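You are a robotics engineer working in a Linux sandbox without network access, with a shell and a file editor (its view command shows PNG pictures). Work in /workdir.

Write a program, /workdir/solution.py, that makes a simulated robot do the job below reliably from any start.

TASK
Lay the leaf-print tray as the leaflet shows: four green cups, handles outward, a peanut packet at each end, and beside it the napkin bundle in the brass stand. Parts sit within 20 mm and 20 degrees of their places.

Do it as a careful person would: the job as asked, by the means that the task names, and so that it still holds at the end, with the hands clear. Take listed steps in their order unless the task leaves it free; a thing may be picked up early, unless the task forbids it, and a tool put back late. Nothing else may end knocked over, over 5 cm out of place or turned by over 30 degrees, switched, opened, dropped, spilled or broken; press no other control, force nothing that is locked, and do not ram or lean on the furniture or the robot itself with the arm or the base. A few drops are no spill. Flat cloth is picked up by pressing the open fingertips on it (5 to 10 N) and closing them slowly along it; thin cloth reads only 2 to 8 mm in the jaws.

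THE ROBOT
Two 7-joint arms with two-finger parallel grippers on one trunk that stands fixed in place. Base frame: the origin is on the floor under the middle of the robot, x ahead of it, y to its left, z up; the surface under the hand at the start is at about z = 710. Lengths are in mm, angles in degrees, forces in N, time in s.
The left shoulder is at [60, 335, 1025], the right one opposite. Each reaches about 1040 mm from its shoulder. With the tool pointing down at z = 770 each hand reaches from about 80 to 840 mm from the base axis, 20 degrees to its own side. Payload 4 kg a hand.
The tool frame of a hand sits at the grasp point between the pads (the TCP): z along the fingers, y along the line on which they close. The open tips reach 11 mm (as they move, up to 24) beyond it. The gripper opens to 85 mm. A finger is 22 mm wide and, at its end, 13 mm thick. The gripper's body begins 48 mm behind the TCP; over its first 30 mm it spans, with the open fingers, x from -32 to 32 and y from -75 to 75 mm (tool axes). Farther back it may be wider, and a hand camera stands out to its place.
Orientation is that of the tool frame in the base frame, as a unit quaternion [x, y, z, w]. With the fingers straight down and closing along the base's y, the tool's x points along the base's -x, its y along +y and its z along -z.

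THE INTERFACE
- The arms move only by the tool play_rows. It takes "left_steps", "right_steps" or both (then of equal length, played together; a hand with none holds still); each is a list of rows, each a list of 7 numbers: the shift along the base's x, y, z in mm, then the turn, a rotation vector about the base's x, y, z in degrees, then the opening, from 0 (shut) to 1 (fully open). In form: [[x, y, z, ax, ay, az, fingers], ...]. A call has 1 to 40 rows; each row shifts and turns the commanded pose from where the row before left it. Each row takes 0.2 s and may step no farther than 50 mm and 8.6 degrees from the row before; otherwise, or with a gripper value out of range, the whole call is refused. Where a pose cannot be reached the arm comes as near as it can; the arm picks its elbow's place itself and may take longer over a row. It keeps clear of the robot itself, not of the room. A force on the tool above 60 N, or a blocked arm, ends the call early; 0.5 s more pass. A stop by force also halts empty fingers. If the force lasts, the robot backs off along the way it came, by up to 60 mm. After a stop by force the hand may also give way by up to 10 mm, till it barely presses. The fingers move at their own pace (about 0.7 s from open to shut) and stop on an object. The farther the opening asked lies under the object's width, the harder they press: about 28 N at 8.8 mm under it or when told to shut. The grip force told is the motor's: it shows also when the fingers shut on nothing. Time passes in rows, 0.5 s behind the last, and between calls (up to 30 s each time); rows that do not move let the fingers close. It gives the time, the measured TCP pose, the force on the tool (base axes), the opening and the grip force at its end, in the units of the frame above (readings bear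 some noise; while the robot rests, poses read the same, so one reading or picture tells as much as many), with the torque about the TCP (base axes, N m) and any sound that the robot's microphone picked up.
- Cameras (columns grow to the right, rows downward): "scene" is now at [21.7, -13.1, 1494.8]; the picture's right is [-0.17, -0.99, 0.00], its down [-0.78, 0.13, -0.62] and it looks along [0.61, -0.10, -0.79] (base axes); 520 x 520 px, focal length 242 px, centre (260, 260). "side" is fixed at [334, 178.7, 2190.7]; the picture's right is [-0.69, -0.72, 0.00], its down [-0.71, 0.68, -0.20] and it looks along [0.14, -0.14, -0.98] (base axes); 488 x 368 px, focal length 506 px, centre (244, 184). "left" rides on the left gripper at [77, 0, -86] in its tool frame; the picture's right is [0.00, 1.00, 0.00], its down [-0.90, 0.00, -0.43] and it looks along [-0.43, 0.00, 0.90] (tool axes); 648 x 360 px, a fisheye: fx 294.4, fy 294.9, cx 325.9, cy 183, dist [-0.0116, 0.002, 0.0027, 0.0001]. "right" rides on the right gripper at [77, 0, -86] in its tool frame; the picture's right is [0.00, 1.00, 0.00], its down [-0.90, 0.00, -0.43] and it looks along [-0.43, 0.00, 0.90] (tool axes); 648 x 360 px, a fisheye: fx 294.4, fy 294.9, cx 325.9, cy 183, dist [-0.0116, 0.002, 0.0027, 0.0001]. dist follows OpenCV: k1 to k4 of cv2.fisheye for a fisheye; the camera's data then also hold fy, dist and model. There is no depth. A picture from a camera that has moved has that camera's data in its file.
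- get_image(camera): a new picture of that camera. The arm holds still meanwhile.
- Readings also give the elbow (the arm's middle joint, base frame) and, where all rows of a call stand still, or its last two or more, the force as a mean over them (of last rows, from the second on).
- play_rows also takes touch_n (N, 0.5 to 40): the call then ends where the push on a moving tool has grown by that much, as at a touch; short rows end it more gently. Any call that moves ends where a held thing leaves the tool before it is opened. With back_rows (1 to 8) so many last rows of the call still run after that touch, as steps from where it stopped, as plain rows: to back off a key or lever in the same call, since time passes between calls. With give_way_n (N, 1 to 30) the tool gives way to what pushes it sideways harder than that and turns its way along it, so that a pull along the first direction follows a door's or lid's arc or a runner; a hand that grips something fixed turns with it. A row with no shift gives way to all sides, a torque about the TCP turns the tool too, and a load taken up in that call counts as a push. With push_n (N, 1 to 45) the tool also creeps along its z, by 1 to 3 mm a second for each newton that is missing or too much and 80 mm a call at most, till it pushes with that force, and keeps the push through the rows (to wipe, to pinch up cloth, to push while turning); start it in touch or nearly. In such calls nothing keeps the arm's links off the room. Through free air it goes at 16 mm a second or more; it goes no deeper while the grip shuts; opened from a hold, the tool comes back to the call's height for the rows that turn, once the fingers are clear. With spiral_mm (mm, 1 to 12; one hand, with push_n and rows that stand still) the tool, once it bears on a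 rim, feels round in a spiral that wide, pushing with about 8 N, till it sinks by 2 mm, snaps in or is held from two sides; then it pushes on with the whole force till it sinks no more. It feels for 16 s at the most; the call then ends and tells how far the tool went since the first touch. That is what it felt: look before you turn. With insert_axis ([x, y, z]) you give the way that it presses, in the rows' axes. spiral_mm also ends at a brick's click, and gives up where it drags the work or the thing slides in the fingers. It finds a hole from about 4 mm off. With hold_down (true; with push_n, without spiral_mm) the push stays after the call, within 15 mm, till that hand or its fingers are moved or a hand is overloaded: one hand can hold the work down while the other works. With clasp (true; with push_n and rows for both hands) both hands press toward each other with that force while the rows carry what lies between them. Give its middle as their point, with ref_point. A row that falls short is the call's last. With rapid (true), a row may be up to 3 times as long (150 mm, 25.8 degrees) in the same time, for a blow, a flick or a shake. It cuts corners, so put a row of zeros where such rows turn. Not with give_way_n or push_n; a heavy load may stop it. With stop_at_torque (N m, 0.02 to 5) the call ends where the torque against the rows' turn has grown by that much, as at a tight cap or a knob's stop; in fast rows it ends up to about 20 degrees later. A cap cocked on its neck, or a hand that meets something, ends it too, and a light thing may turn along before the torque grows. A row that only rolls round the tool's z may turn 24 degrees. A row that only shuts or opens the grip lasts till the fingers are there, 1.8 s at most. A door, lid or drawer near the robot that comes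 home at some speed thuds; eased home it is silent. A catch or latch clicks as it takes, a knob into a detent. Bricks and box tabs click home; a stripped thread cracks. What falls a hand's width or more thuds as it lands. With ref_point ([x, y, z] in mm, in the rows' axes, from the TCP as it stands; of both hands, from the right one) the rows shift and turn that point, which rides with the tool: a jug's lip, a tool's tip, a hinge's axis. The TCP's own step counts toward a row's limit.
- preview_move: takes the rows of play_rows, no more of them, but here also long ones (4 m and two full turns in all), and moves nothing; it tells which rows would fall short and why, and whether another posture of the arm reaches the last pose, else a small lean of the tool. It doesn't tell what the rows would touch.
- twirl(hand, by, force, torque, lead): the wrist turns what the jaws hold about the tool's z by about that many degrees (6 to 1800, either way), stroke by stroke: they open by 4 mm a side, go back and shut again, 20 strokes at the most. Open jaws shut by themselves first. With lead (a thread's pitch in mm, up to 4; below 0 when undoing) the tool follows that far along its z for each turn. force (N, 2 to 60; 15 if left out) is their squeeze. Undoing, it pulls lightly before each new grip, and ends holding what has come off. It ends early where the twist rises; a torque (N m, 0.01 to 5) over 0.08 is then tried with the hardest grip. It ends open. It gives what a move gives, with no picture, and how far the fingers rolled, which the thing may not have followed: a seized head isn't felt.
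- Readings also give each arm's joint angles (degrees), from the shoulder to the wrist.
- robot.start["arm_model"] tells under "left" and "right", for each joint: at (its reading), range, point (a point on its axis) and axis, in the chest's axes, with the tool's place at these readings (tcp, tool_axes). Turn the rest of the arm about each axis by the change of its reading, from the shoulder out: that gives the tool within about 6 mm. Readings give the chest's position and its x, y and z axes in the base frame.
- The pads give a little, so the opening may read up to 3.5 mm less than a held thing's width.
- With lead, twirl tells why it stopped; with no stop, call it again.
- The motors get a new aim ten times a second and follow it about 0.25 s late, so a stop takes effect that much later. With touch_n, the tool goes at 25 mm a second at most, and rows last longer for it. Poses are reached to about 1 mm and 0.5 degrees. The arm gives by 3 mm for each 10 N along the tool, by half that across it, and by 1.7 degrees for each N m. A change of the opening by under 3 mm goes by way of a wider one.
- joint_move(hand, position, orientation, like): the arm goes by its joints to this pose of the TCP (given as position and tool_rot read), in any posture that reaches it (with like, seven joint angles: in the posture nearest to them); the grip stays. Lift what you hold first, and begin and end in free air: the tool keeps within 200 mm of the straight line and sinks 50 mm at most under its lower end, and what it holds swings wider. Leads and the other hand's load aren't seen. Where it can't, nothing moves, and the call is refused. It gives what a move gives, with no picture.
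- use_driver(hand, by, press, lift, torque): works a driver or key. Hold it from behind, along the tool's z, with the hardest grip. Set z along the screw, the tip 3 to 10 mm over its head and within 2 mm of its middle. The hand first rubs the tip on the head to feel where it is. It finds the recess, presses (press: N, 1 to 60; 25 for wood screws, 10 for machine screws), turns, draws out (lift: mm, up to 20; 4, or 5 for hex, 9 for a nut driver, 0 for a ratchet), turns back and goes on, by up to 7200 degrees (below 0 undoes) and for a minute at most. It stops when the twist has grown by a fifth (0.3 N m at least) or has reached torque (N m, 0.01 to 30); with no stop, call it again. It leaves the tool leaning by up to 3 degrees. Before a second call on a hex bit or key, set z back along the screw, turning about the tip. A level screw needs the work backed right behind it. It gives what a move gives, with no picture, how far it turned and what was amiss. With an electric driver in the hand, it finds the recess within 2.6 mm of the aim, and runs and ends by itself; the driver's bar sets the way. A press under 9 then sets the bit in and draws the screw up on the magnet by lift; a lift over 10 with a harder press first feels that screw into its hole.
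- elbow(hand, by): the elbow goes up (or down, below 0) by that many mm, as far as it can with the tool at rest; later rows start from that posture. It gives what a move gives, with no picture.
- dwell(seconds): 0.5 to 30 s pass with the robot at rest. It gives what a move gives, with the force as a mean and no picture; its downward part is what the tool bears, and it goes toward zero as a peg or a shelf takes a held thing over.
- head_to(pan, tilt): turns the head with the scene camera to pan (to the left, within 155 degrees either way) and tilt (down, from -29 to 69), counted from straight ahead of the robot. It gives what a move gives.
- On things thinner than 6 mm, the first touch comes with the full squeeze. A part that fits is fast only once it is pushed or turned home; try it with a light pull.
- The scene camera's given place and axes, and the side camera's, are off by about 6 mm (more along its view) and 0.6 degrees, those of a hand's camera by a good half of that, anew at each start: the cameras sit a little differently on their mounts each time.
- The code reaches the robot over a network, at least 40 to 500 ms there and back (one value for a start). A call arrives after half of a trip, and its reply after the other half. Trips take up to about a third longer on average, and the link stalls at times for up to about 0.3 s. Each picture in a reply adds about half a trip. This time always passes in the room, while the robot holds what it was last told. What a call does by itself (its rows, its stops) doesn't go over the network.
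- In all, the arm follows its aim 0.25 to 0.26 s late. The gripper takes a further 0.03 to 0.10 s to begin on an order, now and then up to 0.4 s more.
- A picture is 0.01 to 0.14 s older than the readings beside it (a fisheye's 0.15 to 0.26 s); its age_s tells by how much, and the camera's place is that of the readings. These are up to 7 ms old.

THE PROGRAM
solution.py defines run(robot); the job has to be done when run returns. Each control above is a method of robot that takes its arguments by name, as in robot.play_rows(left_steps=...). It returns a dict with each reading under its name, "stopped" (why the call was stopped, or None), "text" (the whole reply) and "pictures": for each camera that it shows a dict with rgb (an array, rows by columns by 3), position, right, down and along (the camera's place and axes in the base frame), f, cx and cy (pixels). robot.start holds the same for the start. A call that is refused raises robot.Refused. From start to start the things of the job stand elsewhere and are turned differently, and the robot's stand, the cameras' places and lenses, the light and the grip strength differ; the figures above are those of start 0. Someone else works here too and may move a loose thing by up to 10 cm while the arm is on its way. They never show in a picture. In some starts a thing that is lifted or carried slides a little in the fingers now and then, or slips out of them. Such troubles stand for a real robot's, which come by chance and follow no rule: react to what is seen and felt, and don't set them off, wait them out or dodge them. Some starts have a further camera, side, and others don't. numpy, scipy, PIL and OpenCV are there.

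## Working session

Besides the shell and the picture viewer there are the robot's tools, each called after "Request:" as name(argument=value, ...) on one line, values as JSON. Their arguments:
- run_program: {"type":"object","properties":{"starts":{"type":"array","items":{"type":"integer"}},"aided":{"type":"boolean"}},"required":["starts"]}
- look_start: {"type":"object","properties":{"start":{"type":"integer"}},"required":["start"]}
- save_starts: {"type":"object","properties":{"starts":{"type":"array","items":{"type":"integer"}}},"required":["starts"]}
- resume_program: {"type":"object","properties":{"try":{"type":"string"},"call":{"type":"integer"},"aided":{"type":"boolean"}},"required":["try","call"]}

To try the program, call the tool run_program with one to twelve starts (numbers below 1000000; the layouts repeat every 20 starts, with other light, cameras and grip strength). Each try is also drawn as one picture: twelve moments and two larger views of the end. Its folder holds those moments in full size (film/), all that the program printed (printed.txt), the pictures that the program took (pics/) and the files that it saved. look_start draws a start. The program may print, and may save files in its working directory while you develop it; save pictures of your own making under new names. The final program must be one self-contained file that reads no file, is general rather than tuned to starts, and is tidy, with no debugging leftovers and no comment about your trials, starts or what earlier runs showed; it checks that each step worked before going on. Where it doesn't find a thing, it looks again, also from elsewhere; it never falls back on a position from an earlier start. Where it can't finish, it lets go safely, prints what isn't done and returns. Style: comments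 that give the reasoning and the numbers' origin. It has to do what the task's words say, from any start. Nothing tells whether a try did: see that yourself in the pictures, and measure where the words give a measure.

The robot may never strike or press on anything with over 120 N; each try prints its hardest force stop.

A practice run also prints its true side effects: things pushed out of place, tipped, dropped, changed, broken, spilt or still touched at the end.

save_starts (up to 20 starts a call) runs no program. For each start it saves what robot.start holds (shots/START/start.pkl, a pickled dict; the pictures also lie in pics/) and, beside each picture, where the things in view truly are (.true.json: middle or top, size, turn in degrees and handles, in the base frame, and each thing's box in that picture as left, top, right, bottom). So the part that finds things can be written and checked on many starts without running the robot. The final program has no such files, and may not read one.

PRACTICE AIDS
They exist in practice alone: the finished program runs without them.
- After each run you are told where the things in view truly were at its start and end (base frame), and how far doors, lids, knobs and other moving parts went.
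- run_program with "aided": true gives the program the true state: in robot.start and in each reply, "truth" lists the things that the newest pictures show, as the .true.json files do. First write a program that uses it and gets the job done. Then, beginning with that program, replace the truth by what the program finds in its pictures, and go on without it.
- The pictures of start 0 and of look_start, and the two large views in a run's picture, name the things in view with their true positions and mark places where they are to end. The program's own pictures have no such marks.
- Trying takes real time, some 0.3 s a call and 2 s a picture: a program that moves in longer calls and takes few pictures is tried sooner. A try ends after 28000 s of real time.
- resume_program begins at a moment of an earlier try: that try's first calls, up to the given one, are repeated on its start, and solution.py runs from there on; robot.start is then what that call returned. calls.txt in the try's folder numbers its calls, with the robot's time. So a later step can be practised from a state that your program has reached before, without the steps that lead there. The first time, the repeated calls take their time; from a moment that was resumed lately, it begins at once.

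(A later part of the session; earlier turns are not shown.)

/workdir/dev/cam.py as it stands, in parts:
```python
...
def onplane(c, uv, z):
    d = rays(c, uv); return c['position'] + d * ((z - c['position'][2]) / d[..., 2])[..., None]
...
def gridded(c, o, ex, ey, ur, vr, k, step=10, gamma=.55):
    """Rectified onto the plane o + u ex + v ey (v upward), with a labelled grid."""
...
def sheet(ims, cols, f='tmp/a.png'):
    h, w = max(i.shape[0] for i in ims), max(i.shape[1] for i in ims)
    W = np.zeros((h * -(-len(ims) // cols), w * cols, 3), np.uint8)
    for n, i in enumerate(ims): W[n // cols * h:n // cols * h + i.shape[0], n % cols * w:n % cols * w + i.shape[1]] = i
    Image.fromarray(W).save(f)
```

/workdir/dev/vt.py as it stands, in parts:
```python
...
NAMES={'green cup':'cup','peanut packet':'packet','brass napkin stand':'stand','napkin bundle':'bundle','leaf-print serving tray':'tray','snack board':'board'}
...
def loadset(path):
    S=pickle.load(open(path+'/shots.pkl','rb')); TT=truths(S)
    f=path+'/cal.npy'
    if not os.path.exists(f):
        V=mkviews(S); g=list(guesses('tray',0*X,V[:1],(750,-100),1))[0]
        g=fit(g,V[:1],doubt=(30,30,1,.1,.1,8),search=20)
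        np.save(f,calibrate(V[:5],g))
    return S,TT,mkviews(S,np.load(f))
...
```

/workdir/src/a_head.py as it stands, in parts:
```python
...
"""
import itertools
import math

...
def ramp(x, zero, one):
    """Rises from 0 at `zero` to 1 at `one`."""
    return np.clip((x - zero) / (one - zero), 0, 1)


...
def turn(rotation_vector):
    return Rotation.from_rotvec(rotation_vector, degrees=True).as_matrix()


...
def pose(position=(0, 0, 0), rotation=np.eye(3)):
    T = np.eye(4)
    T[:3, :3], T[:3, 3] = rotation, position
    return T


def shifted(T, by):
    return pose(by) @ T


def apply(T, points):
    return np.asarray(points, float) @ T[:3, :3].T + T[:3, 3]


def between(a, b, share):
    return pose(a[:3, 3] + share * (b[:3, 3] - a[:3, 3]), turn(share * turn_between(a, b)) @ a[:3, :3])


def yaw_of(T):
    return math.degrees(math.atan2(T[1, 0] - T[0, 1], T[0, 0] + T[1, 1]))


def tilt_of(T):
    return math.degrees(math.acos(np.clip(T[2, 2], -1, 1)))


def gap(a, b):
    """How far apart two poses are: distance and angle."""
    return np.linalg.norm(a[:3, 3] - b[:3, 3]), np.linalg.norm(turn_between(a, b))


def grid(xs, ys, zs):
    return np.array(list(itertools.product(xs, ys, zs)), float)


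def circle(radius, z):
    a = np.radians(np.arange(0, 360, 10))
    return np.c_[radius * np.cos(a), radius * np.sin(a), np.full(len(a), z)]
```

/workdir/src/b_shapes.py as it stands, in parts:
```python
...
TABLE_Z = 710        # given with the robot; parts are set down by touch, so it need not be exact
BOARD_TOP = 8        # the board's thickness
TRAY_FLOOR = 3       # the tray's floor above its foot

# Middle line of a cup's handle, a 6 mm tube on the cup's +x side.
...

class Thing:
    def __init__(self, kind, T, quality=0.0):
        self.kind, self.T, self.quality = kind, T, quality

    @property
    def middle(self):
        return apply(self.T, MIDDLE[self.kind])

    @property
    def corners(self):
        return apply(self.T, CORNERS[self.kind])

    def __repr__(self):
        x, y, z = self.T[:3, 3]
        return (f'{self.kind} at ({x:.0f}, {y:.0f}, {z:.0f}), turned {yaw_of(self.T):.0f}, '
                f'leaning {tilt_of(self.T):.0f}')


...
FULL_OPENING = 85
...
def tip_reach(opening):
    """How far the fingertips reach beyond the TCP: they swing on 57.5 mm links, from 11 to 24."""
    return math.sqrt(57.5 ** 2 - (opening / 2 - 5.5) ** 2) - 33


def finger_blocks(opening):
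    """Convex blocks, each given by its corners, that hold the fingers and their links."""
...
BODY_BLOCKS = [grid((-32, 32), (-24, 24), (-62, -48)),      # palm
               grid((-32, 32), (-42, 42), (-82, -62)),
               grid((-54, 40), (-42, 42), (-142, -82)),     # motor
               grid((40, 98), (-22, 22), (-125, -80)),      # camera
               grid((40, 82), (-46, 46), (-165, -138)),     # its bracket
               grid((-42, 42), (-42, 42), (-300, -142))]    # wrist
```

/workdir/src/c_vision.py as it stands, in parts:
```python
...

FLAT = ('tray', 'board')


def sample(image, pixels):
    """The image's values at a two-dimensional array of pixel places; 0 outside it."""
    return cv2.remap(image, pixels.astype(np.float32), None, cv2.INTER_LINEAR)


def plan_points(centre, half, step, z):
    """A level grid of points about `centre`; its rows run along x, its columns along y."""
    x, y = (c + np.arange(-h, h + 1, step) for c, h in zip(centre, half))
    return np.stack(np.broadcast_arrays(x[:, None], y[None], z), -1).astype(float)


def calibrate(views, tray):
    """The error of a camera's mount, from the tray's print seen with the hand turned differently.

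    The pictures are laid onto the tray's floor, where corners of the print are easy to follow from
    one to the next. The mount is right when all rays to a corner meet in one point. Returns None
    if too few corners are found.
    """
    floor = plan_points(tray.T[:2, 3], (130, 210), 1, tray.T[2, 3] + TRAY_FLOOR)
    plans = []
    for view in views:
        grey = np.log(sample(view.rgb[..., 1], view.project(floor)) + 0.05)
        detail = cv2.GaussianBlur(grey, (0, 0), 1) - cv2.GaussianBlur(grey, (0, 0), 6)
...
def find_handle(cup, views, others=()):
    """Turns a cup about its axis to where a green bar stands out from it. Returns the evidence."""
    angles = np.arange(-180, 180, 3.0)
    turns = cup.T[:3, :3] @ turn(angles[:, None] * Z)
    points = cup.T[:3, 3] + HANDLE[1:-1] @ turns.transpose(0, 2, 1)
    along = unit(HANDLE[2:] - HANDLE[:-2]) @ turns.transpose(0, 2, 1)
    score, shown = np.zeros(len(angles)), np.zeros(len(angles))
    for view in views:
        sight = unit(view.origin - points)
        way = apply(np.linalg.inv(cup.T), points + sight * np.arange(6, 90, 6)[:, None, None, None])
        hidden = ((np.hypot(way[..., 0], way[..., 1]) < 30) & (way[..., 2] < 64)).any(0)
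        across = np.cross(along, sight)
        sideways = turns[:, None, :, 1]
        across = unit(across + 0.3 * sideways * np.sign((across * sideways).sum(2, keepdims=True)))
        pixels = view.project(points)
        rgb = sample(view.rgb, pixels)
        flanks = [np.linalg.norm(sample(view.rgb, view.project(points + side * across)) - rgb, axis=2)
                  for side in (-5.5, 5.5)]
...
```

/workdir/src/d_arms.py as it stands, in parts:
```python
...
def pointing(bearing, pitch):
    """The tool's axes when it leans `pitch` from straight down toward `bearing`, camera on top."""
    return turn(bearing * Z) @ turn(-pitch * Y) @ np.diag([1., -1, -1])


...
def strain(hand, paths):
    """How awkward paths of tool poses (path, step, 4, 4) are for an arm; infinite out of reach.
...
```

```bash
cd /workdir && python3 - <<'E'
s=open('src/a_head.py').read()
s=s.replace("import itertools\n","import functools\nimport itertools\n")
s=s.replace('''def between(a, b, share):''','''def local(T, points):
    """Base points in the frame of pose T."""
    return (points - T[:3, 3]) @ T[:3, :3]


def upright(T):
    return pose(T[:3, 3], turn(yaw_of(T) * Z))


def between(a, b, share):''')
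open('src/a_head.py','w').write(s)
s=open('src/b_shapes.py').read()
s=s.replace('''TRAY_FLOOR = 3       # the tray's floor above its foot
''','''TRAY_FLOOR = 3       # the tray's floor above its foot, which stands on a 1 mm placemat
''')
s=s.replace('''

class Thing:''','''
FLAT = ('tray', 'board')

# The room a thing takes: boxes (lowest corner, highest corner, radius of the upright edges).
SOLIDS = {
    'cup': [((-29, -29, 0), (29, 29, 63), 29), ((25, -4, 14), (49, 4, 55), 0)],
    'packet': [((-57.5, -27, 0), (57.5, 27, 19), 0)],
    'stand': [((-66, -19, 0), (66, 19, 3), 0)] + [
        ((-x, -12.5, 0), (x, 12.5, z), 0) for x, z in ((61, 26), (53, 46), (39, 60), (21, 68))],
    'bundle': [((-57.5, -7.5, 0), (57.5, 7.5, 105), 0)],
    # The rails on the board that hold the bundle.
    'board': [((-42, -2, 0), (42, 32, 34), 0)],
    # The hands have no business beyond the placemat's left end, where the 239 mm leaflet stands,
    # nor among the tea things farther out on the right.
    'tray': [((-60, 215, 0), (300, 650, 245), 0), ((-30, -800, 0), (400, -410, 130), 0)],
}


def plan_distance(points, half, radius):
    """How far points lie outside a rounded rectangle about the origin, seen from above."""
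    x, y = abs(points[..., 0]) - half[0] + radius, abs(points[..., 1]) - half[1] + radius
    return np.hypot(np.maximum(x, 0), np.maximum(y, 0)) + np.minimum(np.maximum(x, y), 0) - radius


class Thing:''')
s=s.replace('''    def __repr__(self):''','''    def distance(self, points):
        """How far points lie outside the thing; negative inside it."""
        points, least = local(self.T, points), np.inf
        for low, high, radius in SOLIDS[self.kind]:
            p, half = points - np.add(low, high) / 2, np.subtract(high, low) / 2
            side, top = plan_distance(p, half, radius), abs(p[..., 2]) - half[2]
            least = np.minimum(least, np.hypot(np.maximum(side, 0), np.maximum(top, 0))
                               + np.minimum(np.maximum(side, top), 0))
        return least

    def __repr__(self):''')
s+='''

def skin(block, spacing):
    """Points all over the faces of a block that is given by its eight corners."""
    corners = block.reshape(2, 2, 2, 3)
    sizes = [np.linalg.norm(np.diff(corners, axis=axis), axis=-1).max() for axis in range(3)]
    shares = grid(*(np.linspace(0, 1, math.ceil(size / spacing) + 1) for size in sizes))
    shares = shares[(shares % 1 == 0).any(1)]
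    weights = np.stack([1 - shares, shares], -1)
    return np.einsum('ni,nj,nk,ijkl->nl', weights[:, 0], weights[:, 1], weights[:, 2], corners)


@functools.cache
def hand_points(width, opening):
    """Points on a hand that is open by `opening`, and on its tips once it has shut to `width`."""
    tips = grid((-11, 11), np.outer((-1, 1), (width / 2, width / 2 + 8)).ravel(), (tip_reach(width),))
    return np.concatenate([tips] + [skin(block, 10) for block in finger_blocks(opening)]
                          + [skin(block, 20) for block in BODY_BLOCKS])


@functools.cache
def part_points(kind):
    """Points on a part."""
    points = [skin(grid(*zip(low, high)), 10) for low, high, radius in SOLIDS[kind] if not radius]
    points += [circle(radius, z) for low, high, radius in SOLIDS[kind] if radius
               for z in np.linspace(low[2], high[2], 5)]
    return np.concatenate(points)
'''
open('src/b_shapes.py','w').write(s)
s=open('src/c_vision.py').read()
s=s.replace("""FLAT = ('tray', 'board')


""","")
s=s.replace("way = apply(np.linalg.inv(cup.T), points","way = local(cup.T, points")
open('src/c_vision.py','w').write(s)
E
cat > src/e_plan.py <<'E'

# ----------------------------------------------------------------------------------------------
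# Planning
# ----------------------------------------------------------------------------------------------

SAFE_Z = TABLE_Z + 215   # a joint move may sink 50 mm; from here it stays well over the bundle
GRIP_WIDTH = {'cup': 58, 'packet': 54, 'stand': 25, 'bundle': 15}
PLAY = 10                # the least by which the fingers open beyond a part's width


@functools.cache
def grasps(kind):
    """The tool poses, in a part's own frame, that can hold it, and a cost for each.

    The fingers always close level. Steep, deep and central grasps cost least; the others are there
    for far places, which the hand reaches only when it leans, and for narrow ones.
    """
    width, pitches = GRIP_WIDTH[kind], (-15, 0, 12, 24, 33, 42, 50, 58)
    # Each contact: a point between the pads, how far the fingertips pass it, and the cost of that.
    if kind == 'cup':
        contacts = [((0, 0, 59), depth, cost) for depth, cost in ((24, 0), (16, 0.3))]
    elif kind == 'packet':
        contacts = [((x, 0, z), None, (x / 36) ** 2 / 2 + cost) for x in (-36, -24, -12, 0, 12, 24, 36)
                    for z, cost in ((2.5, 0), (5.5, 1))]
    elif kind == 'stand':
        contacts = [((x, 0, 3 + 65 * math.sqrt(1 - (x / 62) ** 2)), depth, (x / 30) ** 2 + cost)
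                    for x in (-36, -24, -12, 0, 12, 24, 36) for depth, cost in ((28, 0), (21, 0.4), (15, 1.2))]
    else:
        contacts = [((x, 0, 105), 28, (x / 30) ** 2) for x in (-30, -15, 0, 15)]
    tools, costs = [], []
    for bearing, pitch, (point, depth, cost) in itertools.product(
            range(0, 360, 15 if kind == 'cup' else 180), pitches, contacts):
        axes = pointing(bearing, pitch)
        if depth is None:   # on a flat packet the point is the pads' lowest corner
            tcp = point + 11 * np.sign(pitch) * axes[:, 0] - tip_reach(width) * axes[:, 2]
        else:
            tcp = point + (depth - tip_reach(width)) * axes[:, 2]
        tools.append(pose(tcp, axes))
        costs.append(cost + (pitch / 60) ** 2 / 2)
    tools, costs = np.array(tools), np.array(costs)
    own = Thing(kind, pose()).distance(carried(tools, hand_points(width, width + PLAY + 2)[8:])).min(1)
    return tools[own > 4], costs[own > 4]


def carried(poses, points):
    """The same points at each of several poses."""
    return points @ np.swapaxes(poses[:, :3, :3], 1, 2) + poses[:, None, :3, 3]


def at_height(tools, z):
    tools = tools.copy()
    tools[..., 2, 3] = z
    return tools


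class Scene:
    """What is known of the table."""

    def __init__(self):
        self.tray = self.board = None
        self.parts = []

    @property
    def things(self):
        return [thing for thing in (self.tray, self.board, *self.parts) if thing]

    def of_kind(self, kind):
        return [part for part in self.parts if part.kind == kind]

    def ground(self, points):
        """The height of the table, the board or the tray under each point."""
        board = plan_distance(local(self.board.T, points), (95, 265), 0)
        tray = plan_distance(local(self.tray.T, points), (97.5, 172.5), 60)
        # The tray's floor curves up over its last 23 mm to a rim 14 mm higher.
        return TABLE_Z + np.maximum(BOARD_TOP * ramp(board, 3, 1),
                                    (1 + TRAY_FLOOR + 14 * ramp(tray, -23, 0) ** 1.5) * ramp(tray, 4, 2))

    def room(self, points, without, ground=4):
        """The least distance of each row of points from all things but those in `without`.

        Heights are known better than places, so height over the ground counts `ground` times.
        """
        least = np.full(points.shape[:-1], 99.0)
        low = points[..., 2] < TABLE_Z + 50
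        if ground:
            least[low] = ground * (points[low][:, 2] - self.ground(points[low]))
        for thing in self.things:
            near = points[..., 2] < TABLE_Z + 30 + max(high[2] for _, high, _ in SOLIDS[thing.kind])
            if thing.kind != 'tray':
                near &= abs(points[..., 0] - thing.T[0, 3]) < 140
                near &= abs(points[..., 1] - thing.T[1, 3]) < 140
            if thing not in without:
                least[near] = np.minimum(least[near], thing.distance(points[near]))
        return least.min(-1)

    def hand_room(self, part, tools, play=PLAY):
        width = GRIP_WIDTH[part.kind]
        return self.room(carried(tools, hand_points(width, min(width + play, FULL_OPENING))), [part])

    def resting(self, kind, T):
        """Pose T, moved up or down till the part rests on the ground."""
        points = apply(T, part_points(kind))
        return shifted(T, Z * (self.ground(points) - points[:, 2]).max())

    def free_spots(self, part):
        """The roomiest places on the board to set a part down."""
        spots = apply(self.board.T, grid(range(-45, 46, 15), range(-210, 211, 15), (BOARD_TOP,)))
        room = self.room(spots[:, None] + 10 * Z, [part], ground=0)
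        worth = np.minimum(room, 95) - 0.05 * np.linalg.norm(spots - part.T[:3, 3], axis=1)
        while worth.max() > 25:
            spot = spots[worth.argmax()]
            yield spot
            worth[np.linalg.norm(spots - spot, axis=1) < 70] = 0


class Move:
    """One pick and place: which hand takes the part how, and where it sets it down."""

    def __init__(self, part, start, goal, hand, index, posture, cost):
        self.part, self.start, self.goal, self.hand = part, start, goal, hand
        self.index, self.posture, self.cost = index, posture, cost
        self.grasp = grasps(part.kind)[0][index]


def cheapest(moves):
    return min(filter(None, moves), key=lambda move: move.cost, default=None)


class Planner:
    """Finds moves. The hand comes and goes straight up and down, so only its lowest poses can be tight."""

    def __init__(self, scene, hand_costs):
        self.scene, self.hand_costs = scene, hand_costs
        self.failed = []   # moves that did not work out

    def tightness(self, part, T, wanted=True):
        """A cost for each grasp of a part at pose T, infinite with under 2 mm of room for the hand."""
        tools = T @ grasps(part.kind)[0]
        wanted = wanted & (tools[:, 2, 2] < -0.4)
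        room = np.zeros(len(tools))
        room[wanted] = self.scene.hand_room(part, tools[wanted])
        return np.where(room > 2, 3 * ramp(room, 12, 2) ** 2, np.inf)

    def is_free(self, part, T, margin):
        """Whether a part would have room at pose T. The stand and the bundle belong together."""
        without = [part] + (self.scene.of_kind('stand') if part.kind == 'bundle' else [])
        return self.scene.room(apply(T, part_points(part.kind)), without, ground=0) > margin

    def move(self, part, start, goal, costs):
        """The best move from start to goal, given what each grasp costs at the two ends."""
        tools, own_costs = grasps(part.kind)
        indices = np.flatnonzero(np.isfinite(costs))
        if not len(indices):
            return None
        way = [start] + [shifted(between(start, goal, s), 90 * Z) for s in np.linspace(0, 1, 7)] + [goal]
        paths = np.array(way) @ tools[indices, None]
        paths = np.concatenate([at_height(paths[:, :1], SAFE_Z), paths, at_height(paths[:, -1:], SAFE_Z)], 1)
        moves = []
        for hand, hand_cost in self.hand_costs.items():
            total, posture = strain(hand, paths)
            total += hand_cost + (costs + own_costs)[indices]
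            for old in self.failed:
                if old.hand == hand and old.part.kind == part.kind and gap(old.start, start)[0] < 15:
                    total += 2 * (np.linalg.norm(tools[indices, :3, :3] - old.grasp[:3, :3], axis=(1, 2)) < 0.1)
            best = total.argmin()
            if np.isfinite(total[best]):
                moves.append(Move(part, start, goal, hand, indices[best], posture[best], total[best]))
        return cheapest(moves)

    def plan(self, parts, goals):
        """The first move of the best way to bring one of the parts to one of the goals (pose, cost)."""
        plans = []
        for part in parts:
            pick = self.tightness(part, part.T)
            ends = [(T, cost + self.tightness(part, T)) for T, cost in goals if self.is_free(part, T, 3)]
            plans.append((part, pick, ends))
        best = cheapest(self.move(part, part.T, T, pick + end) for part, pick, ends in plans for T, end in ends)
        # A second grasp costs as much as a rather tight or strained direct move.
        if not best or best.cost > 4.5:
            best = cheapest([best] + [self.regrasp(*plan) for plan in plans])
        return best

    def stops(self, part):
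        """For each free spot, the poses in which a part could be set down there."""
        for spot in itertools.islice(self.scene.free_spots(part), 4):
            poses = (pose(spot, turn(yaw * Z)) for yaw in range(0, 360, 20))
            yield [T for T in poses if self.is_free(part, T, 15)]

    def regrasp(self, part, pick, ends):
        """The best move to a stop on the board from which the part can go on to a goal."""
        ends = sorted(ends, key=lambda end: np.min(end[1]))[:4]
        wanted = np.isfinite([pick] + [end for _, end in ends]).any(0)
        best = None
        for poses in self.stops(part) if ends else ():
            for stop in poses:
                there = self.tightness(part, stop, wanted)
                first = self.move(part, part.T, stop, pick + there)
                second = first and cheapest(self.move(part, stop, T, there + end) for T, end in ends)
                if second:
                    first.cost += second.cost + 2
                    best = cheapest([best, first])
            if best and best.cost < 5:
                break
        return best

    def aside(self, part):
        """The best move that takes a part out of the way."""
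        pick = self.tightness(part, part.T)
        return cheapest(self.move(part, part.T, T, pick + self.tightness(part, T, np.isfinite(pick)))
                        for poses in self.stops(part) for T in poses if gap(T, part.T)[0] > 70)

    def carry(self, move):
        """Tool poses that lift the part, carry it and end over its goal, as low as there is room."""
        part, width = move.part, GRIP_WIDTH[move.part.kind]
        load = np.r_[hand_points(width, width), local(move.grasp, part_points(part.kind))]
        for height in range(35, 180, 15):
            ends = [at_height(T, TABLE_Z + height) for T in (move.start, move.goal)]
            way = np.array([between(*ends, share) for share in np.linspace(0, 1, 25)]) @ move.grasp
            if self.scene.room(carried(way, load), [part], ground=1).min() > 14:
                break
        return list(way[::4])


# The places, measured on the leaflet's picture from above, in the tray's frame: x across the tray,
# away from the robot, and y along it, to the left. They come in the leaflet's order; the far cups
# go first so that the hand need not reach over the near ones.
STEPS = [('cup', [(39, 39, 0), (39, -39, 0)]),
         ('cup', [(-39, 39, 180), (-39, -39, 180)]),
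         ('stand', [(0, -264, 0)]),
         ('bundle', [(0, -264, 0)]),
         ('packet', [(0, 112, 0), (0, -112, 0)])]


def place_pose(scene, kind, place):
    x, y, yaw = place
    return scene.resting(kind, upright(scene.tray.T) @ pose((x, y, 0), turn(yaw * Z)))


def goals_for(scene, kind, place):
    """The poses (pose, cost) in which a part may be let go at a place."""
    if kind == 'bundle':
        stand = scene.of_kind('stand')[0]
        return [(upright(stand.T) @ pose(3 * Z, turn(yaw * Z)), 0) for yaw in (0, 180)]
    T = place_pose(scene, kind, place)
    if kind == 'stand':
        return [(T @ pose(rotation=turn(yaw * Z)), 0) for yaw in (0, 180)]
    if kind == 'packet':
        # The hand's outer links stand out over the cups. Tipping the packet a little away from
        # them lifts the links clear; let go, it settles by a few millimetres.
        return [(scene.resting(kind, T @ pose(rotation=turn(-np.sign(place[1]) * tip * X))), tip / 20)
                for tip in (0, 7, 14)]
    return [(T, 0)]
E
cat > dev/t3.py <<'E'
exec(open('dev/vt.py').read())
import json
def truth_scene(st):
    TT={}
    for f in glob.glob(f'shots/{st}/**/*.true.json',recursive=True):
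        d=json.load(open(f))
        for t in (d if isinstance(d,list) else d.get('things',d)):
            if t['name'] in NAMES: TT[(t['name'],tuple(t['centre']))]=t
    sc=Scene()
    for t in TT.values():
        k=NAMES[t['name']]; R=turn((t['yaw']+(90 if k in('packet','tray','board') else 0))*Z)
        off={'cup':(10,0,31.5),'packet':(0,0,9.5),'stand':(0,0,34),'bundle':(0,0,52.5),'tray':(0,0,8.5),'board':(0,0,17)}[k]
        th=Thing(k,pose(np.array(t['centre'])-R@off,R))
        if k=='tray': sc.tray=th
        elif k=='board': sc.board=th
        else: sc.parts.append(th)
    if sc.tray is None:
        bd=sc.board.T[:3,3]; sc.tray=Thing('tray',pose((round((bd[0]+278-12)/50)*50+12, round((bd[1]-52+22)/50)*50-22,711),turn(1.5*Z)))
    for p in sc.parts: p.T=sc.resting(p.kind,p.T)
    return sc
def desc(m):
    tool=m.start@m.grasp; t2=m.goal@m.grasp
    return f"{m.part.kind[:3]}/{m.hand[0]}/p{180-tilt_of(tool):.0f}/x{m.grasp[0,3]:.0f}/c{m.cost:.1f}"
if __name__=='__main__':
  for st in map(int,sys.argv[1:]):
    sc=truth_scene(st); P=Planner(sc,{'right':0,'left':1.0}); done=[]; out=[]; t0=time.time()
    for kind,places in STEPS:
        places=list(places)
        for _ in range(8):
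            if not places: break
            goals=[(g,p) for p in places for g in goals_for(sc,kind,p)]
            m=P.plan([p for p in sc.of_kind(kind) if p not in done],[g for g,_ in goals])
            if m is None: out.append('FAIL-'+kind); break
            way=P.carry(m); h=(way[0]@np.linalg.inv(m.grasp))[2,3]-710
            r=sc.hand_room(m.part,np.array([m.start@m.grasp,m.goal@m.grasp]))
            hit=[p for g,p in goals if g[0] is m.goal]
            out.append(desc(m)+f'/r{min(r[0],30):.0f},{min(r[1],30):.0f}/h{h:.0f}'+(f'/t{tilt_of(m.goal):.0f}' if kind=='packet' else '')+('' if hit else '*'))
            m.part.T=sc.resting(kind,upright(m.goal))
            if hit: places.remove(hit[0]); done.append(m.part)
    print(st,sc.tray.T[:2,3],len(sc.parts),f'{time.time()-t0:.0f}s',' '.join(out),flush=True)
E
python3 dev/t3.py 0 1 2 3
```

```text
0 [ 762. -172.] 8 25s cup/r/p24/x2/c0.4/r23,30/h50 cup/r/p24/x1/c1.0/r30,10/h50 cup/r/p12/x-1/c0.0/r30,30/h35 cup/r/p12/x-1/c0.3/r30,10/h50 FAIL-stand bun/r/p0/x0/c0.0/r26,12/h95 pac/r/p0/x0/c4.2/r10,10/h140/t0* pac/r/p12/x7/c1.9/r22,10/h80/t14 pac/r/p58/x-47/c7.0/r9,10/h95/t0* pac/r/p24/x14/c3.3/r10,3/h170/t7
1 [ 712. -172.] 8 7s cup/r/p12/x1/c0.0/r30,30/h35 cup/r/p12/x1/c0.5/r30,10/h65 cup/r/p15/x-1/c0.1/r30,12/h35 cup/r/p15/x-1/c0.6/r30,12/h35 sta/r/p12/x-2/c4.2/r2,30/h140 bun/r/p12/x1/c0.1/r30,10/h95 pac/r/p0/x0/c1.7/r22,13/h95/t14 pac/r/p15/x5/c4.1/r10,3/h170/t7
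2 [812. -72.] 8 23s cup/r/p33/x2/c0.4/r30,30/h35 cup/l/p58/x-2/c2.7/r30,11/h125 cup/r/p24/x-2/c0.1/r30,27/h35 cup/r/p24/x1/c1.2/r30,9/h80 sta/r/p12/x-2/c5.2/r2,30/h140 bun/r/p24/x1/c0.2/r30,10/h95 pac/r/p24/x14/c2.5/r22,7/h95/t14 pac/r/p42/x19/c4.8/r30,5/h170/t14
3 [ 812. -172.] 8 16s cup/r/p33/x2/c0.5/r30,30/h35 cup/r/p33/x-1/c2.9/r30,5/h95 cup/r/p12/x-1/c0.0/r30,30/h35 cup/r/p12/x-1/c1.1/r30,10/h80 FAIL-stand bun/r/p0/x0/c0.0/r26,12/h95 pac/r/p24/x14/c2.5/r13,7/h140/t14 pac/r/p50/x-45/c7.6/r3,3/h125/t14
```

```bash
cd /workdir && cat dev/e4.py; ls runs/008_start14 runs/008_start14/pics | head -60; python3 - <<'E'
import pickle
S=pickle.load(open('/workdir/runs/008_start14/shots.pkl','rb'))
for c in S: print(c.get('hand'),c['width'],c['tcp'][0],c['rgb'].shape)
E
```

```text
def run(robot):
    b = Bot(robot)
    def settle(): b.last = robot.dwell(seconds=1)
    DOWN = np.diag([-1., 1, -1])
    # end views from the robot's side, camera under the hand
    R = Ry(-50) @ DOWN
    b.move('left', (520, 300, 990), DOWN)
    b.move('right', (520, -289, 960), R)
    for cam in [(345, -289, 800), (380, -55, 810), (380, 3, 800), (470, 83, 800)]:
        p = np.array(cam) - R @ CAM
        b.move('right', p + [0, 0, 130], R); b.move('right', p, R); settle(); b.pic('right'); b.move('right', p + [0, 0, 130], R)
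    b.jump('right', (560, -170, 1030), ori(10, 25))
    b.jump('left', (400, 480, 1020), ori(0, 10))
    tray = np.array([862, -122, 714.])
    for p, az, pitch in [((720, -122, 930), 10, 50), ((650, -200, 950), 85, 20), ((640, -100, 950), -70, 15), ((680, -200, 960), 30, 25)]:
        b.jump('right', p, ori(az, pitch)); settle(); b.pic('right')
    R = ori(-90, 105)
    b.jump('right', (450, -150, 1000), ori(90, 0))
    b.jump('left', np.array([450, 80, 1060]) - ori(-90, 90) @ CAM, ori(-90, 90)); settle()
    for g in (1, .68, .3):
        b.move('right', (450, -150, 1000), ori(90, 0), g); settle(); b.pic('left'); b.pic('right')
    b.move('right', (450, -150, 1000), ori(0, 0), .68); settle(); b.pic('left')
    b.move('right', (450, -250, 900), ori(0, 0), .68); settle(); b.pic('left')
    b.save()
runs/008_start14:
calls.txt
film
film.png
pics
printed.txt
shots.pkl
solution.py

runs/008_start14/pics:
000_left.json
000_left.png
000_right.json
000_right.png
000_scene.json
000_scene.png
000_side.json
000_side.png
007_right.json
007_right.png
014_right.json
014_right.png
020_right.json
020_right.png
026_right.json
026_right.png
036_right.json
036_right.png
040_right.json
040_right.png
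044_right.json
044_right.png
048_right.json
048_right.png
055_left.json
055_left.png
057_right.json
057_right.png
060_left.json
060_left.png
061_right.json
061_right.png
065_left.json
065_left.png
066_right.json
066_right.png
070_left.json
070_left.png
073_left.json
073_left.png
right 84.9 [ 494.  -289.4  948.5] (360, 648, 3)
right 84.9 [497.  -54.9 814. ] (360, 648, 3)
right 84.9 [496.2   3.  803.6] (360, 648, 3)
right 84.9 [584.9  83.2 804. ] (360, 648, 3)
right 84.9 [ 720.  -122.3  930. ] (360, 648, 3)
right 84.9 [ 649.9 -199.9  950.2] (360, 648, 3)
right 84.9 [ 639.7 -100.1  950.1] (360, 648, 3)
right 84.9 [ 680.3 -200.1  960.1] (360, 648, 3)
left 85.5 [450.2  -5.8 983.3] (360, 648, 3)
right 84.9 [ 450.  -150.  1000.1] (360, 648, 3)
left 85.5 [450.2  -5.8 983.4] (360, 648, 3)
right 58.4 [ 450.  -149.9 1000.1] (360, 648, 3)
left 85.5 [450.2  -5.8 983.3] (360, 648, 3)
right 25.5 [ 450.  -149.9 1000.1] (360, 648, 3)
left 85.5 [450.2  -5.7 983.4] (360, 648, 3)
left 85.5 [450.2  -5.8 983.3] (360, 648, 3)
```

```bash
cd /workdir && python3 - <<'E'
exec(open('dev/vt.py').read())
import cam
S=pickle.load(open('runs/008_start14/shots.pkl','rb'))
ims=[]
for i in (8,10,12):
    T=pose(*S[i+1]['tcp'])
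    ims.append(cam.gridded(S[i],T[:3,3],T[:3,1],T[:3,2],(-100,100),(-130,40),3.2))
sheet(ims,3)
E
```

```text
(no output)
```

View /workdir/tmp/a.png

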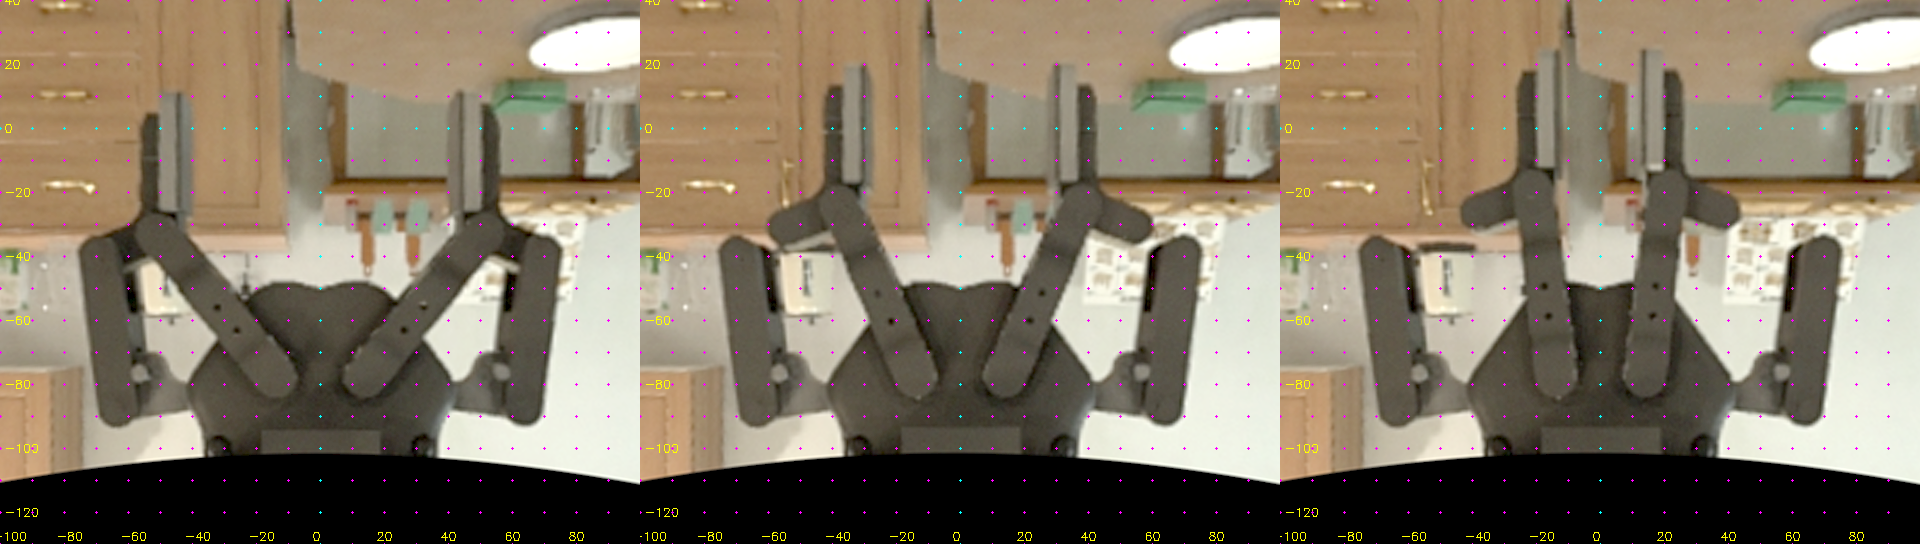

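```bash
cd /workdir && cat > dev/t4.py <<'E'
__name__='x'
exec(open('dev/t3.py').read())
sc=truth_scene(1); P=Planner(sc,{'right':0,'left':1.0})
cups=sc.of_kind('cup')
for c,p in zip(cups,STEPS[0][1]+STEPS[1][1]): c.T=place_pose(sc,'cup',p)
sc.of_kind('stand')[0].T=place_pose(sc,'stand',(0,-264,0)); sc.of_kind('bundle')[0].T=goals_for(sc,'bundle',None)[0][0]
pk=sc.of_kind('packet')[0]; G=grasps('packet')[0]
for pl in STEPS[4][1]:
  for T,c in goals_for(sc,'packet',pl):
    r=sc.hand_room(pk,T@G); print(pl,round(tilt_of(T)),T[2,3].round(1))
    pit=np.array([round(180-tilt_of(g))*np.sign(g[0,2]*g[0,0]+1e-9) for g in G])
    for p in np.unique(pit):
        m=(pit==p)&(G[:,0,0]>0); print('   ',p,r[m][::2].round(0), r[m][1::2].round(0))
E
python3 dev/t4.py
```

```text
(0, 112, 0) 0 714.0
    -15.0 [-13. -10.  -8.  -2. -10. -16. -16.] [-12. -10.  -7.  -2. -10. -13. -13.]
    0.0 [-14. -14.  -9.   1.  -9. -14. -14.] [-11. -11.  -9.   1.  -9. -11. -11.]
    12.0 [-15. -15.  -9.   1. -10. -12. -14.] [-12. -12.  -8.   1.  -8. -10. -12.]
    24.0 [-14. -18. -15. -10.  -2. -10. -14.] [-11. -15. -15.  -8.  -1.  -7. -11.]
    33.0 [-13. -16. -19. -15.  -7.  -4. -10.] [-13. -15. -18. -13.  -7.  -4.  -8.]
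    42.0 [-12. -16. -20. -20. -13.  -7.  -8.] [ -9. -16. -18. -18. -13.  -7.  -8.]
    50.0 [ -8. -15. -19. -25. -18. -13.  -9.] [ -8. -12. -19. -22. -17. -13.  -9.]
    58.0 [ -2. -12. -18. -23. -22. -15.] [ -2. -12. -17. -23. -18.]
(0, 112, 0) 7 717.3
    -15.0 [-5. -2.  0.  3. -5. -5. -5.] [-2.  0.  3.  4. -2. -3. -3.]
    0.0 [-5. -5. -4.  4. -4. -5. -5.] [-2. -2. -1.  5. -1. -2. -2.]
    12.0 [-5. -4. -4.  4. -0. -2. -4.] [-2. -2. -1.  5.  2. -0. -2.]
    24.0 [-7. -7. -7. -3.  3. -0. -3.] [-4. -5. -4. -2.  4.  0. -2.]
    33.0 [ -5. -10. -10.  -8.  -3.   0.  -4.] [-2. -7. -7. -7. -1.  2. -2.]
    42.0 [ -4.  -8. -14. -12.  -8.  -1.  -1.] [ -3.  -7. -12. -11.  -6.   0.   1.]
    50.0 [ -4.  -9. -13. -14. -13.  -7.  -1.] [ -1.  -8. -12. -14. -10.  -5.  -1.]
    58.0 [ -1.  -8. -13. -18. -16.  -6.] [ -1.  -5. -12. -16. -11.]
(0, 112, 0) 14 720.5
    -15.0 [2. 2. 2. 2. 2. 2. 2.] [1. 1. 1. 1. 1. 1. 1.]
    0.0 [2. 2. 2. 2. 2. 2. 2.] [1. 1. 1. 1. 1. 1. 1.]
    12.0 [2. 2. 2. 2. 1. 1. 1.] [1. 1. 1. 1. 1. 1. 1.]
    24.0 [2. 1. 2. 2. 2. 2. 2.] [4. 2. 2. 2. 2. 2. 1.]
    33.0 [ 2. -1. -1. -1.  2.  2.  2.] [3. 2. 1. 2. 3. 3. 2.]
    42.0 [ 2. -3. -5. -5. -0.  2.  2.] [ 3. -2. -2. -2.  1.  5.  5.]
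    50.0 [ 1. -2. -8. -9. -5. -1.  1.] [ 3. -0. -6. -6. -3.  0.  5.]
    58.0 [ -3.  -1.  -7. -10.  -8.  -1.] [  3.  -1.  -6. -10.  -4.]
(0, -112, 0) 0 714.0
    -15.0 [-13. -10.  -8.  -2. -10. -16. -16.] [-12. -10.  -7.  -2. -10. -13. -13.]
    0.0 [-14. -14.  -9.   1.  -9. -14. -14.] [-11. -11.  -9.   1.  -9. -11. -11.]
    12.0 [-15. -15.  -9.   1. -10. -12. -14.] [-12. -12.  -8.   1.  -8. -10. -12.]
    24.0 [-14. -18. -15. -10.  -2. -10. -14.] [-11. -15. -15.  -8.  -1.  -7. -11.]
    33.0 [-13. -16. -19. -15.  -7.  -4. -10.] [-13. -15. -18. -13.  -7.  -4.  -8.]
    42.0 [-12. -16. -20. -20. -13.  -7.  -8.] [ -9. -16. -18. -18. -13.  -7.  -8.]
    50.0 [ -8. -15. -19. -25. -18. -13.  -9.] [ -8. -12. -19. -22. -17. -13.  -9.]
    58.0 [ -2. -12. -18. -23. -22. -15.] [ -2. -12. -17. -23. -18.]
(0, -112, 0) 7 717.3
    -15.0 [-5. -2.  0.  3. -5. -5. -5.] [-2.  0.  3.  4. -2. -3. -3.]
    0.0 [-5. -5. -4.  4. -4. -5. -5.] [-2. -2. -1.  5. -1. -2. -2.]
    12.0 [-5. -4. -4.  4. -0. -2. -4.] [-2. -2. -1.  5.  2. -0. -2.]
    24.0 [-7. -7. -7. -3.  3. -0. -3.] [-4. -5. -4. -2.  4.  0. -2.]
    33.0 [ -5. -10. -10.  -8.  -3.   0.  -4.] [-2. -7. -7. -7. -1.  2. -2.]
    42.0 [ -4.  -8. -14. -12.  -8.  -1.  -1.] [ -3.  -7. -12. -11.  -6.   0.   1.]
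    50.0 [ -4.  -9. -13. -14. -13.  -7.  -1.] [ -1.  -8. -12. -14. -10.  -5.  -1.]
    58.0 [ -1.  -8. -13. -18. -16.  -6.] [ -1.  -5. -12. -16. -11.]
(0, -112, 0) 14 720.5
    -15.0 [2. 2. 2. 2. 2. 2. 2.] [ 4.  5.  6. 11.  8.  6.  4.]
    0.0 [2. 2. 2. 2. 2. 2. 2.] [ 4.  4.  8. 13.  8.  4.  4.]
    12.0 [2. 2. 2. 2. 2. 2. 2.] [ 4.  6.  8. 10.  6.  5.  4.]
    24.0 [2. 1. 2. 2. 2. 2. 2.] [4. 4. 5. 6. 7. 6. 4.]
    33.0 [ 2. -1. -1. -1.  2.  2.  2.] [3. 2. 1. 2. 6. 6. 5.]
    42.0 [ 2. -3. -5. -5. -0.  2.  2.] [ 3. -2. -2. -2.  1.  7.  5.]
    50.0 [ 1. -2. -8. -9. -5. -1.  1.] [ 3. -0. -6. -6. -3.  0.  5.]
    58.0 [ -3.  -1.  -7. -10.  -8.  -1.] [  3.  -1.  -6. -10.  -4.]
```

```bash
cd /workdir && python3 - <<'E'
import json,glob,pickle,numpy as np
for st in (21,22,29):
    S=pickle.load(open(f'runs/009_start{st}/shots.pkl','rb'))
    TT={ (t['name'],tuple(t['centre'])):t for c in S for t in c['truth']}
    tr=[t for t in TT.values() if 'serving tray' in t['name']][0]
    for t in TT.values():
        d=np.array(t['centre'])-tr['centre']
        if st==21 and not any(k in t['name'] for k in('cup','packet','bundle','brass')) or 'leaflet' in t['name']: print(st,t['name'],d[:2],t['size'],t['yaw'],t['tilt'],t['foot_top_z'])
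E
python3 - <<'E'
import os; os.chdir('/workdir')
exec(open('dev/vt.py').read())
import cam
S,TT,V=loadset('runs/009_start21')
tr=np.array([712,-172,710.])
c=S[4]
def tri(uvs,idx): return cam.tri([S[i] for i in idx],uvs)-tr
# leaflet: front bottom right, front top right, rear foot right, front bottom left
print(cam.onplane(S[0],np.array([[227,157],[257,72],[97,135]],float),710)-tr)
E
```

```text
21 leaf-print serving tray [0. 0.] [345.0, 195.0, 17.0] -88.0 0 [711.0, 728.0]
[[ 16.  230.3   0. ]
 [187.9 224.3   0. ]
 [ 20.2 557.4   0. ]]Traceback (most recent call last):
  File "<stdin>", line 8, in <module>
KeyError: 'size'
```

```bash
cd /workdir && python3 - <<'E'
import json,glob,pickle,numpy as np
for st in (21,29):
    S=pickle.load(open(f'runs/009_start{st}/shots.pkl','rb'))
    TT={ (t['name'],str(t.get('centre'))):t for c in S for t in c['truth']}
    tr=[t for t in TT.values() if 'serving tray' in t['name']][0]
    for t in TT.values():
        if not any(k in t['name'] for k in('cup','packet','bundle','brass','serving','board')): print(st,tr['centre'],t)
E
```

```text
21 [712.0, -172.0, 720.0] {'name': 'placemat', 'centre': [708.0, -174.0, 710.0], 'corners': [[853.0, -387.0, 710.0], [845.0, 43.0, 710.0], [562.0, 38.0, 710.0], [570.0, -392.0, 710.0]], 'top_z': 710.0}
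21 [712.0, -172.0, 720.0] {'name': 'paper napkin', 'centre': [632.0, 602.0, 743.0], 'corners': [[718.0, 551.0, 747.0], [675.0, 692.0, 739.0], [548.0, 654.0, 751.0], [591.0, 512.0, 742.0]], 'top_z': 756.0}
21 [712.0, -172.0, 720.0] {'name': 'paper napkin', 'centre': [627.0, 611.0, 742.0], 'corners': [[722.0, 579.0, 743.0], [651.0, 708.0, 739.0], [539.0, 644.0, 760.0], [605.0, 514.0, 746.0]], 'top_z': 760.0}
21 [712.0, -172.0, 720.0] {'name': 'paper napkin', 'centre': [630.0, 606.0, 741.0], 'corners': [[722.0, 566.0, 746.0], [662.0, 701.0, 739.0], [543.0, 647.0, 754.0], [600.0, 511.0, 744.0]], 'top_z': 754.0}
21 [712.0, -172.0, 720.0] {'name': 'paper napkin', 'centre': [631.0, 614.0, 743.0], 'corners': [[724.0, 577.0, 745.0], [660.0, 710.0, 739.0], [542.0, 652.0, 757.0], [604.0, 518.0, 748.0]], 'top_z': 757.0}
21 [712.0, -172.0, 720.0] {'name': 'teaspoon', 'centre': [650.0, -525.0, 717.0], 'size': [140.0, 29.0, 14.0], 'yaw': 5.0, 'tilt': 0, 'foot_top_z': [710.0, 724.0], 'handles': [[631.0, -527.0, 717.0]]}
21 [712.0, -172.0, 720.0] {'name': 'teaspoon', 'centre': [655.0, -575.0, 717.0], 'size': [140.0, 29.0, 14.0], 'yaw': -4.0, 'tilt': 0, 'foot_top_z': [710.0, 724.0], 'handles': [[636.0, -574.0, 717.0]]}
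21 [712.0, -172.0, 720.0] {'name': 'zip bag', 'centre': [640.0, 613.0, 739.0], 'corners': [[783.0, 465.0, 736.0], [767.0, 751.0, 748.0], [508.0, 742.0, 721.0], [550.0, 449.0, 757.0]], 'top_z': 775.0}
29 [712.0, -72.0, 720.0] {'name': 'placemat', 'centre': [708.0, -74.0, 710.0], 'corners': [[853.0, -287.0, 710.0], [845.0, 143.0, 710.0], [562.0, 138.0, 710.0], [570.0, -292.0, 710.0]], 'top_z': 710.0}
29 [712.0, -72.0, 720.0] {'name': 'paper napkin', 'centre': [632.0, 702.0, 743.0], 'corners': [[718.0, 651.0, 747.0], [675.0, 792.0, 739.0], [548.0, 754.0, 751.0], [591.0, 612.0, 742.0]], 'top_z': 756.0}
29 [712.0, -72.0, 720.0] {'name': 'paper napkin', 'centre': [627.0, 711.0, 742.0], 'corners': [[722.0, 679.0, 743.0], [651.0, 808.0, 739.0], [539.0, 744.0, 760.0], [605.0, 614.0, 746.0]], 'top_z': 760.0}
29 [712.0, -72.0, 720.0] {'name': 'paper napkin', 'centre': [631.0, 714.0, 743.0], 'corners': [[724.0, 677.0, 745.0], [660.0, 810.0, 739.0], [542.0, 752.0, 757.0], [604.0, 618.0, 748.0]], 'top_z': 757.0}
29 [712.0, -72.0, 720.0] {'name': 'teaspoon', 'centre': [650.0, -425.0, 717.0], 'size': [140.0, 29.0, 14.0], 'yaw': 5.0, 'tilt': 0, 'foot_top_z': [710.0, 724.0], 'handles': [[631.0, -427.0, 717.0]]}
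29 [712.0, -72.0, 720.0] {'name': 'teaspoon', 'centre': [655.0, -475.0, 717.0], 'size': [140.0, 29.0, 14.0], 'yaw': -4.0, 'tilt': 0, 'foot_top_z': [710.0, 724.0], 'handles': [[636.0, -474.0, 717.0]]}
29 [712.0, -72.0, 720.0] {'name': 'paper napkin', 'centre': [630.0, 706.0, 741.0], 'corners': [[722.0, 666.0, 746.0], [662.0, 801.0, 739.0], [543.0, 747.0, 754.0], [600.0, 611.0, 744.0]], 'top_z': 754.0}
29 [712.0, -72.0, 720.0] {'name': 'zip bag', 'centre': [640.0, 713.0, 739.0], 'corners': [[783.0, 565.0, 736.0], [767.0, 851.0, 748.0], [508.0, 842.0, 721.0], [550.0, 549.0, 757.0]], 'top_z': 775.0}
```

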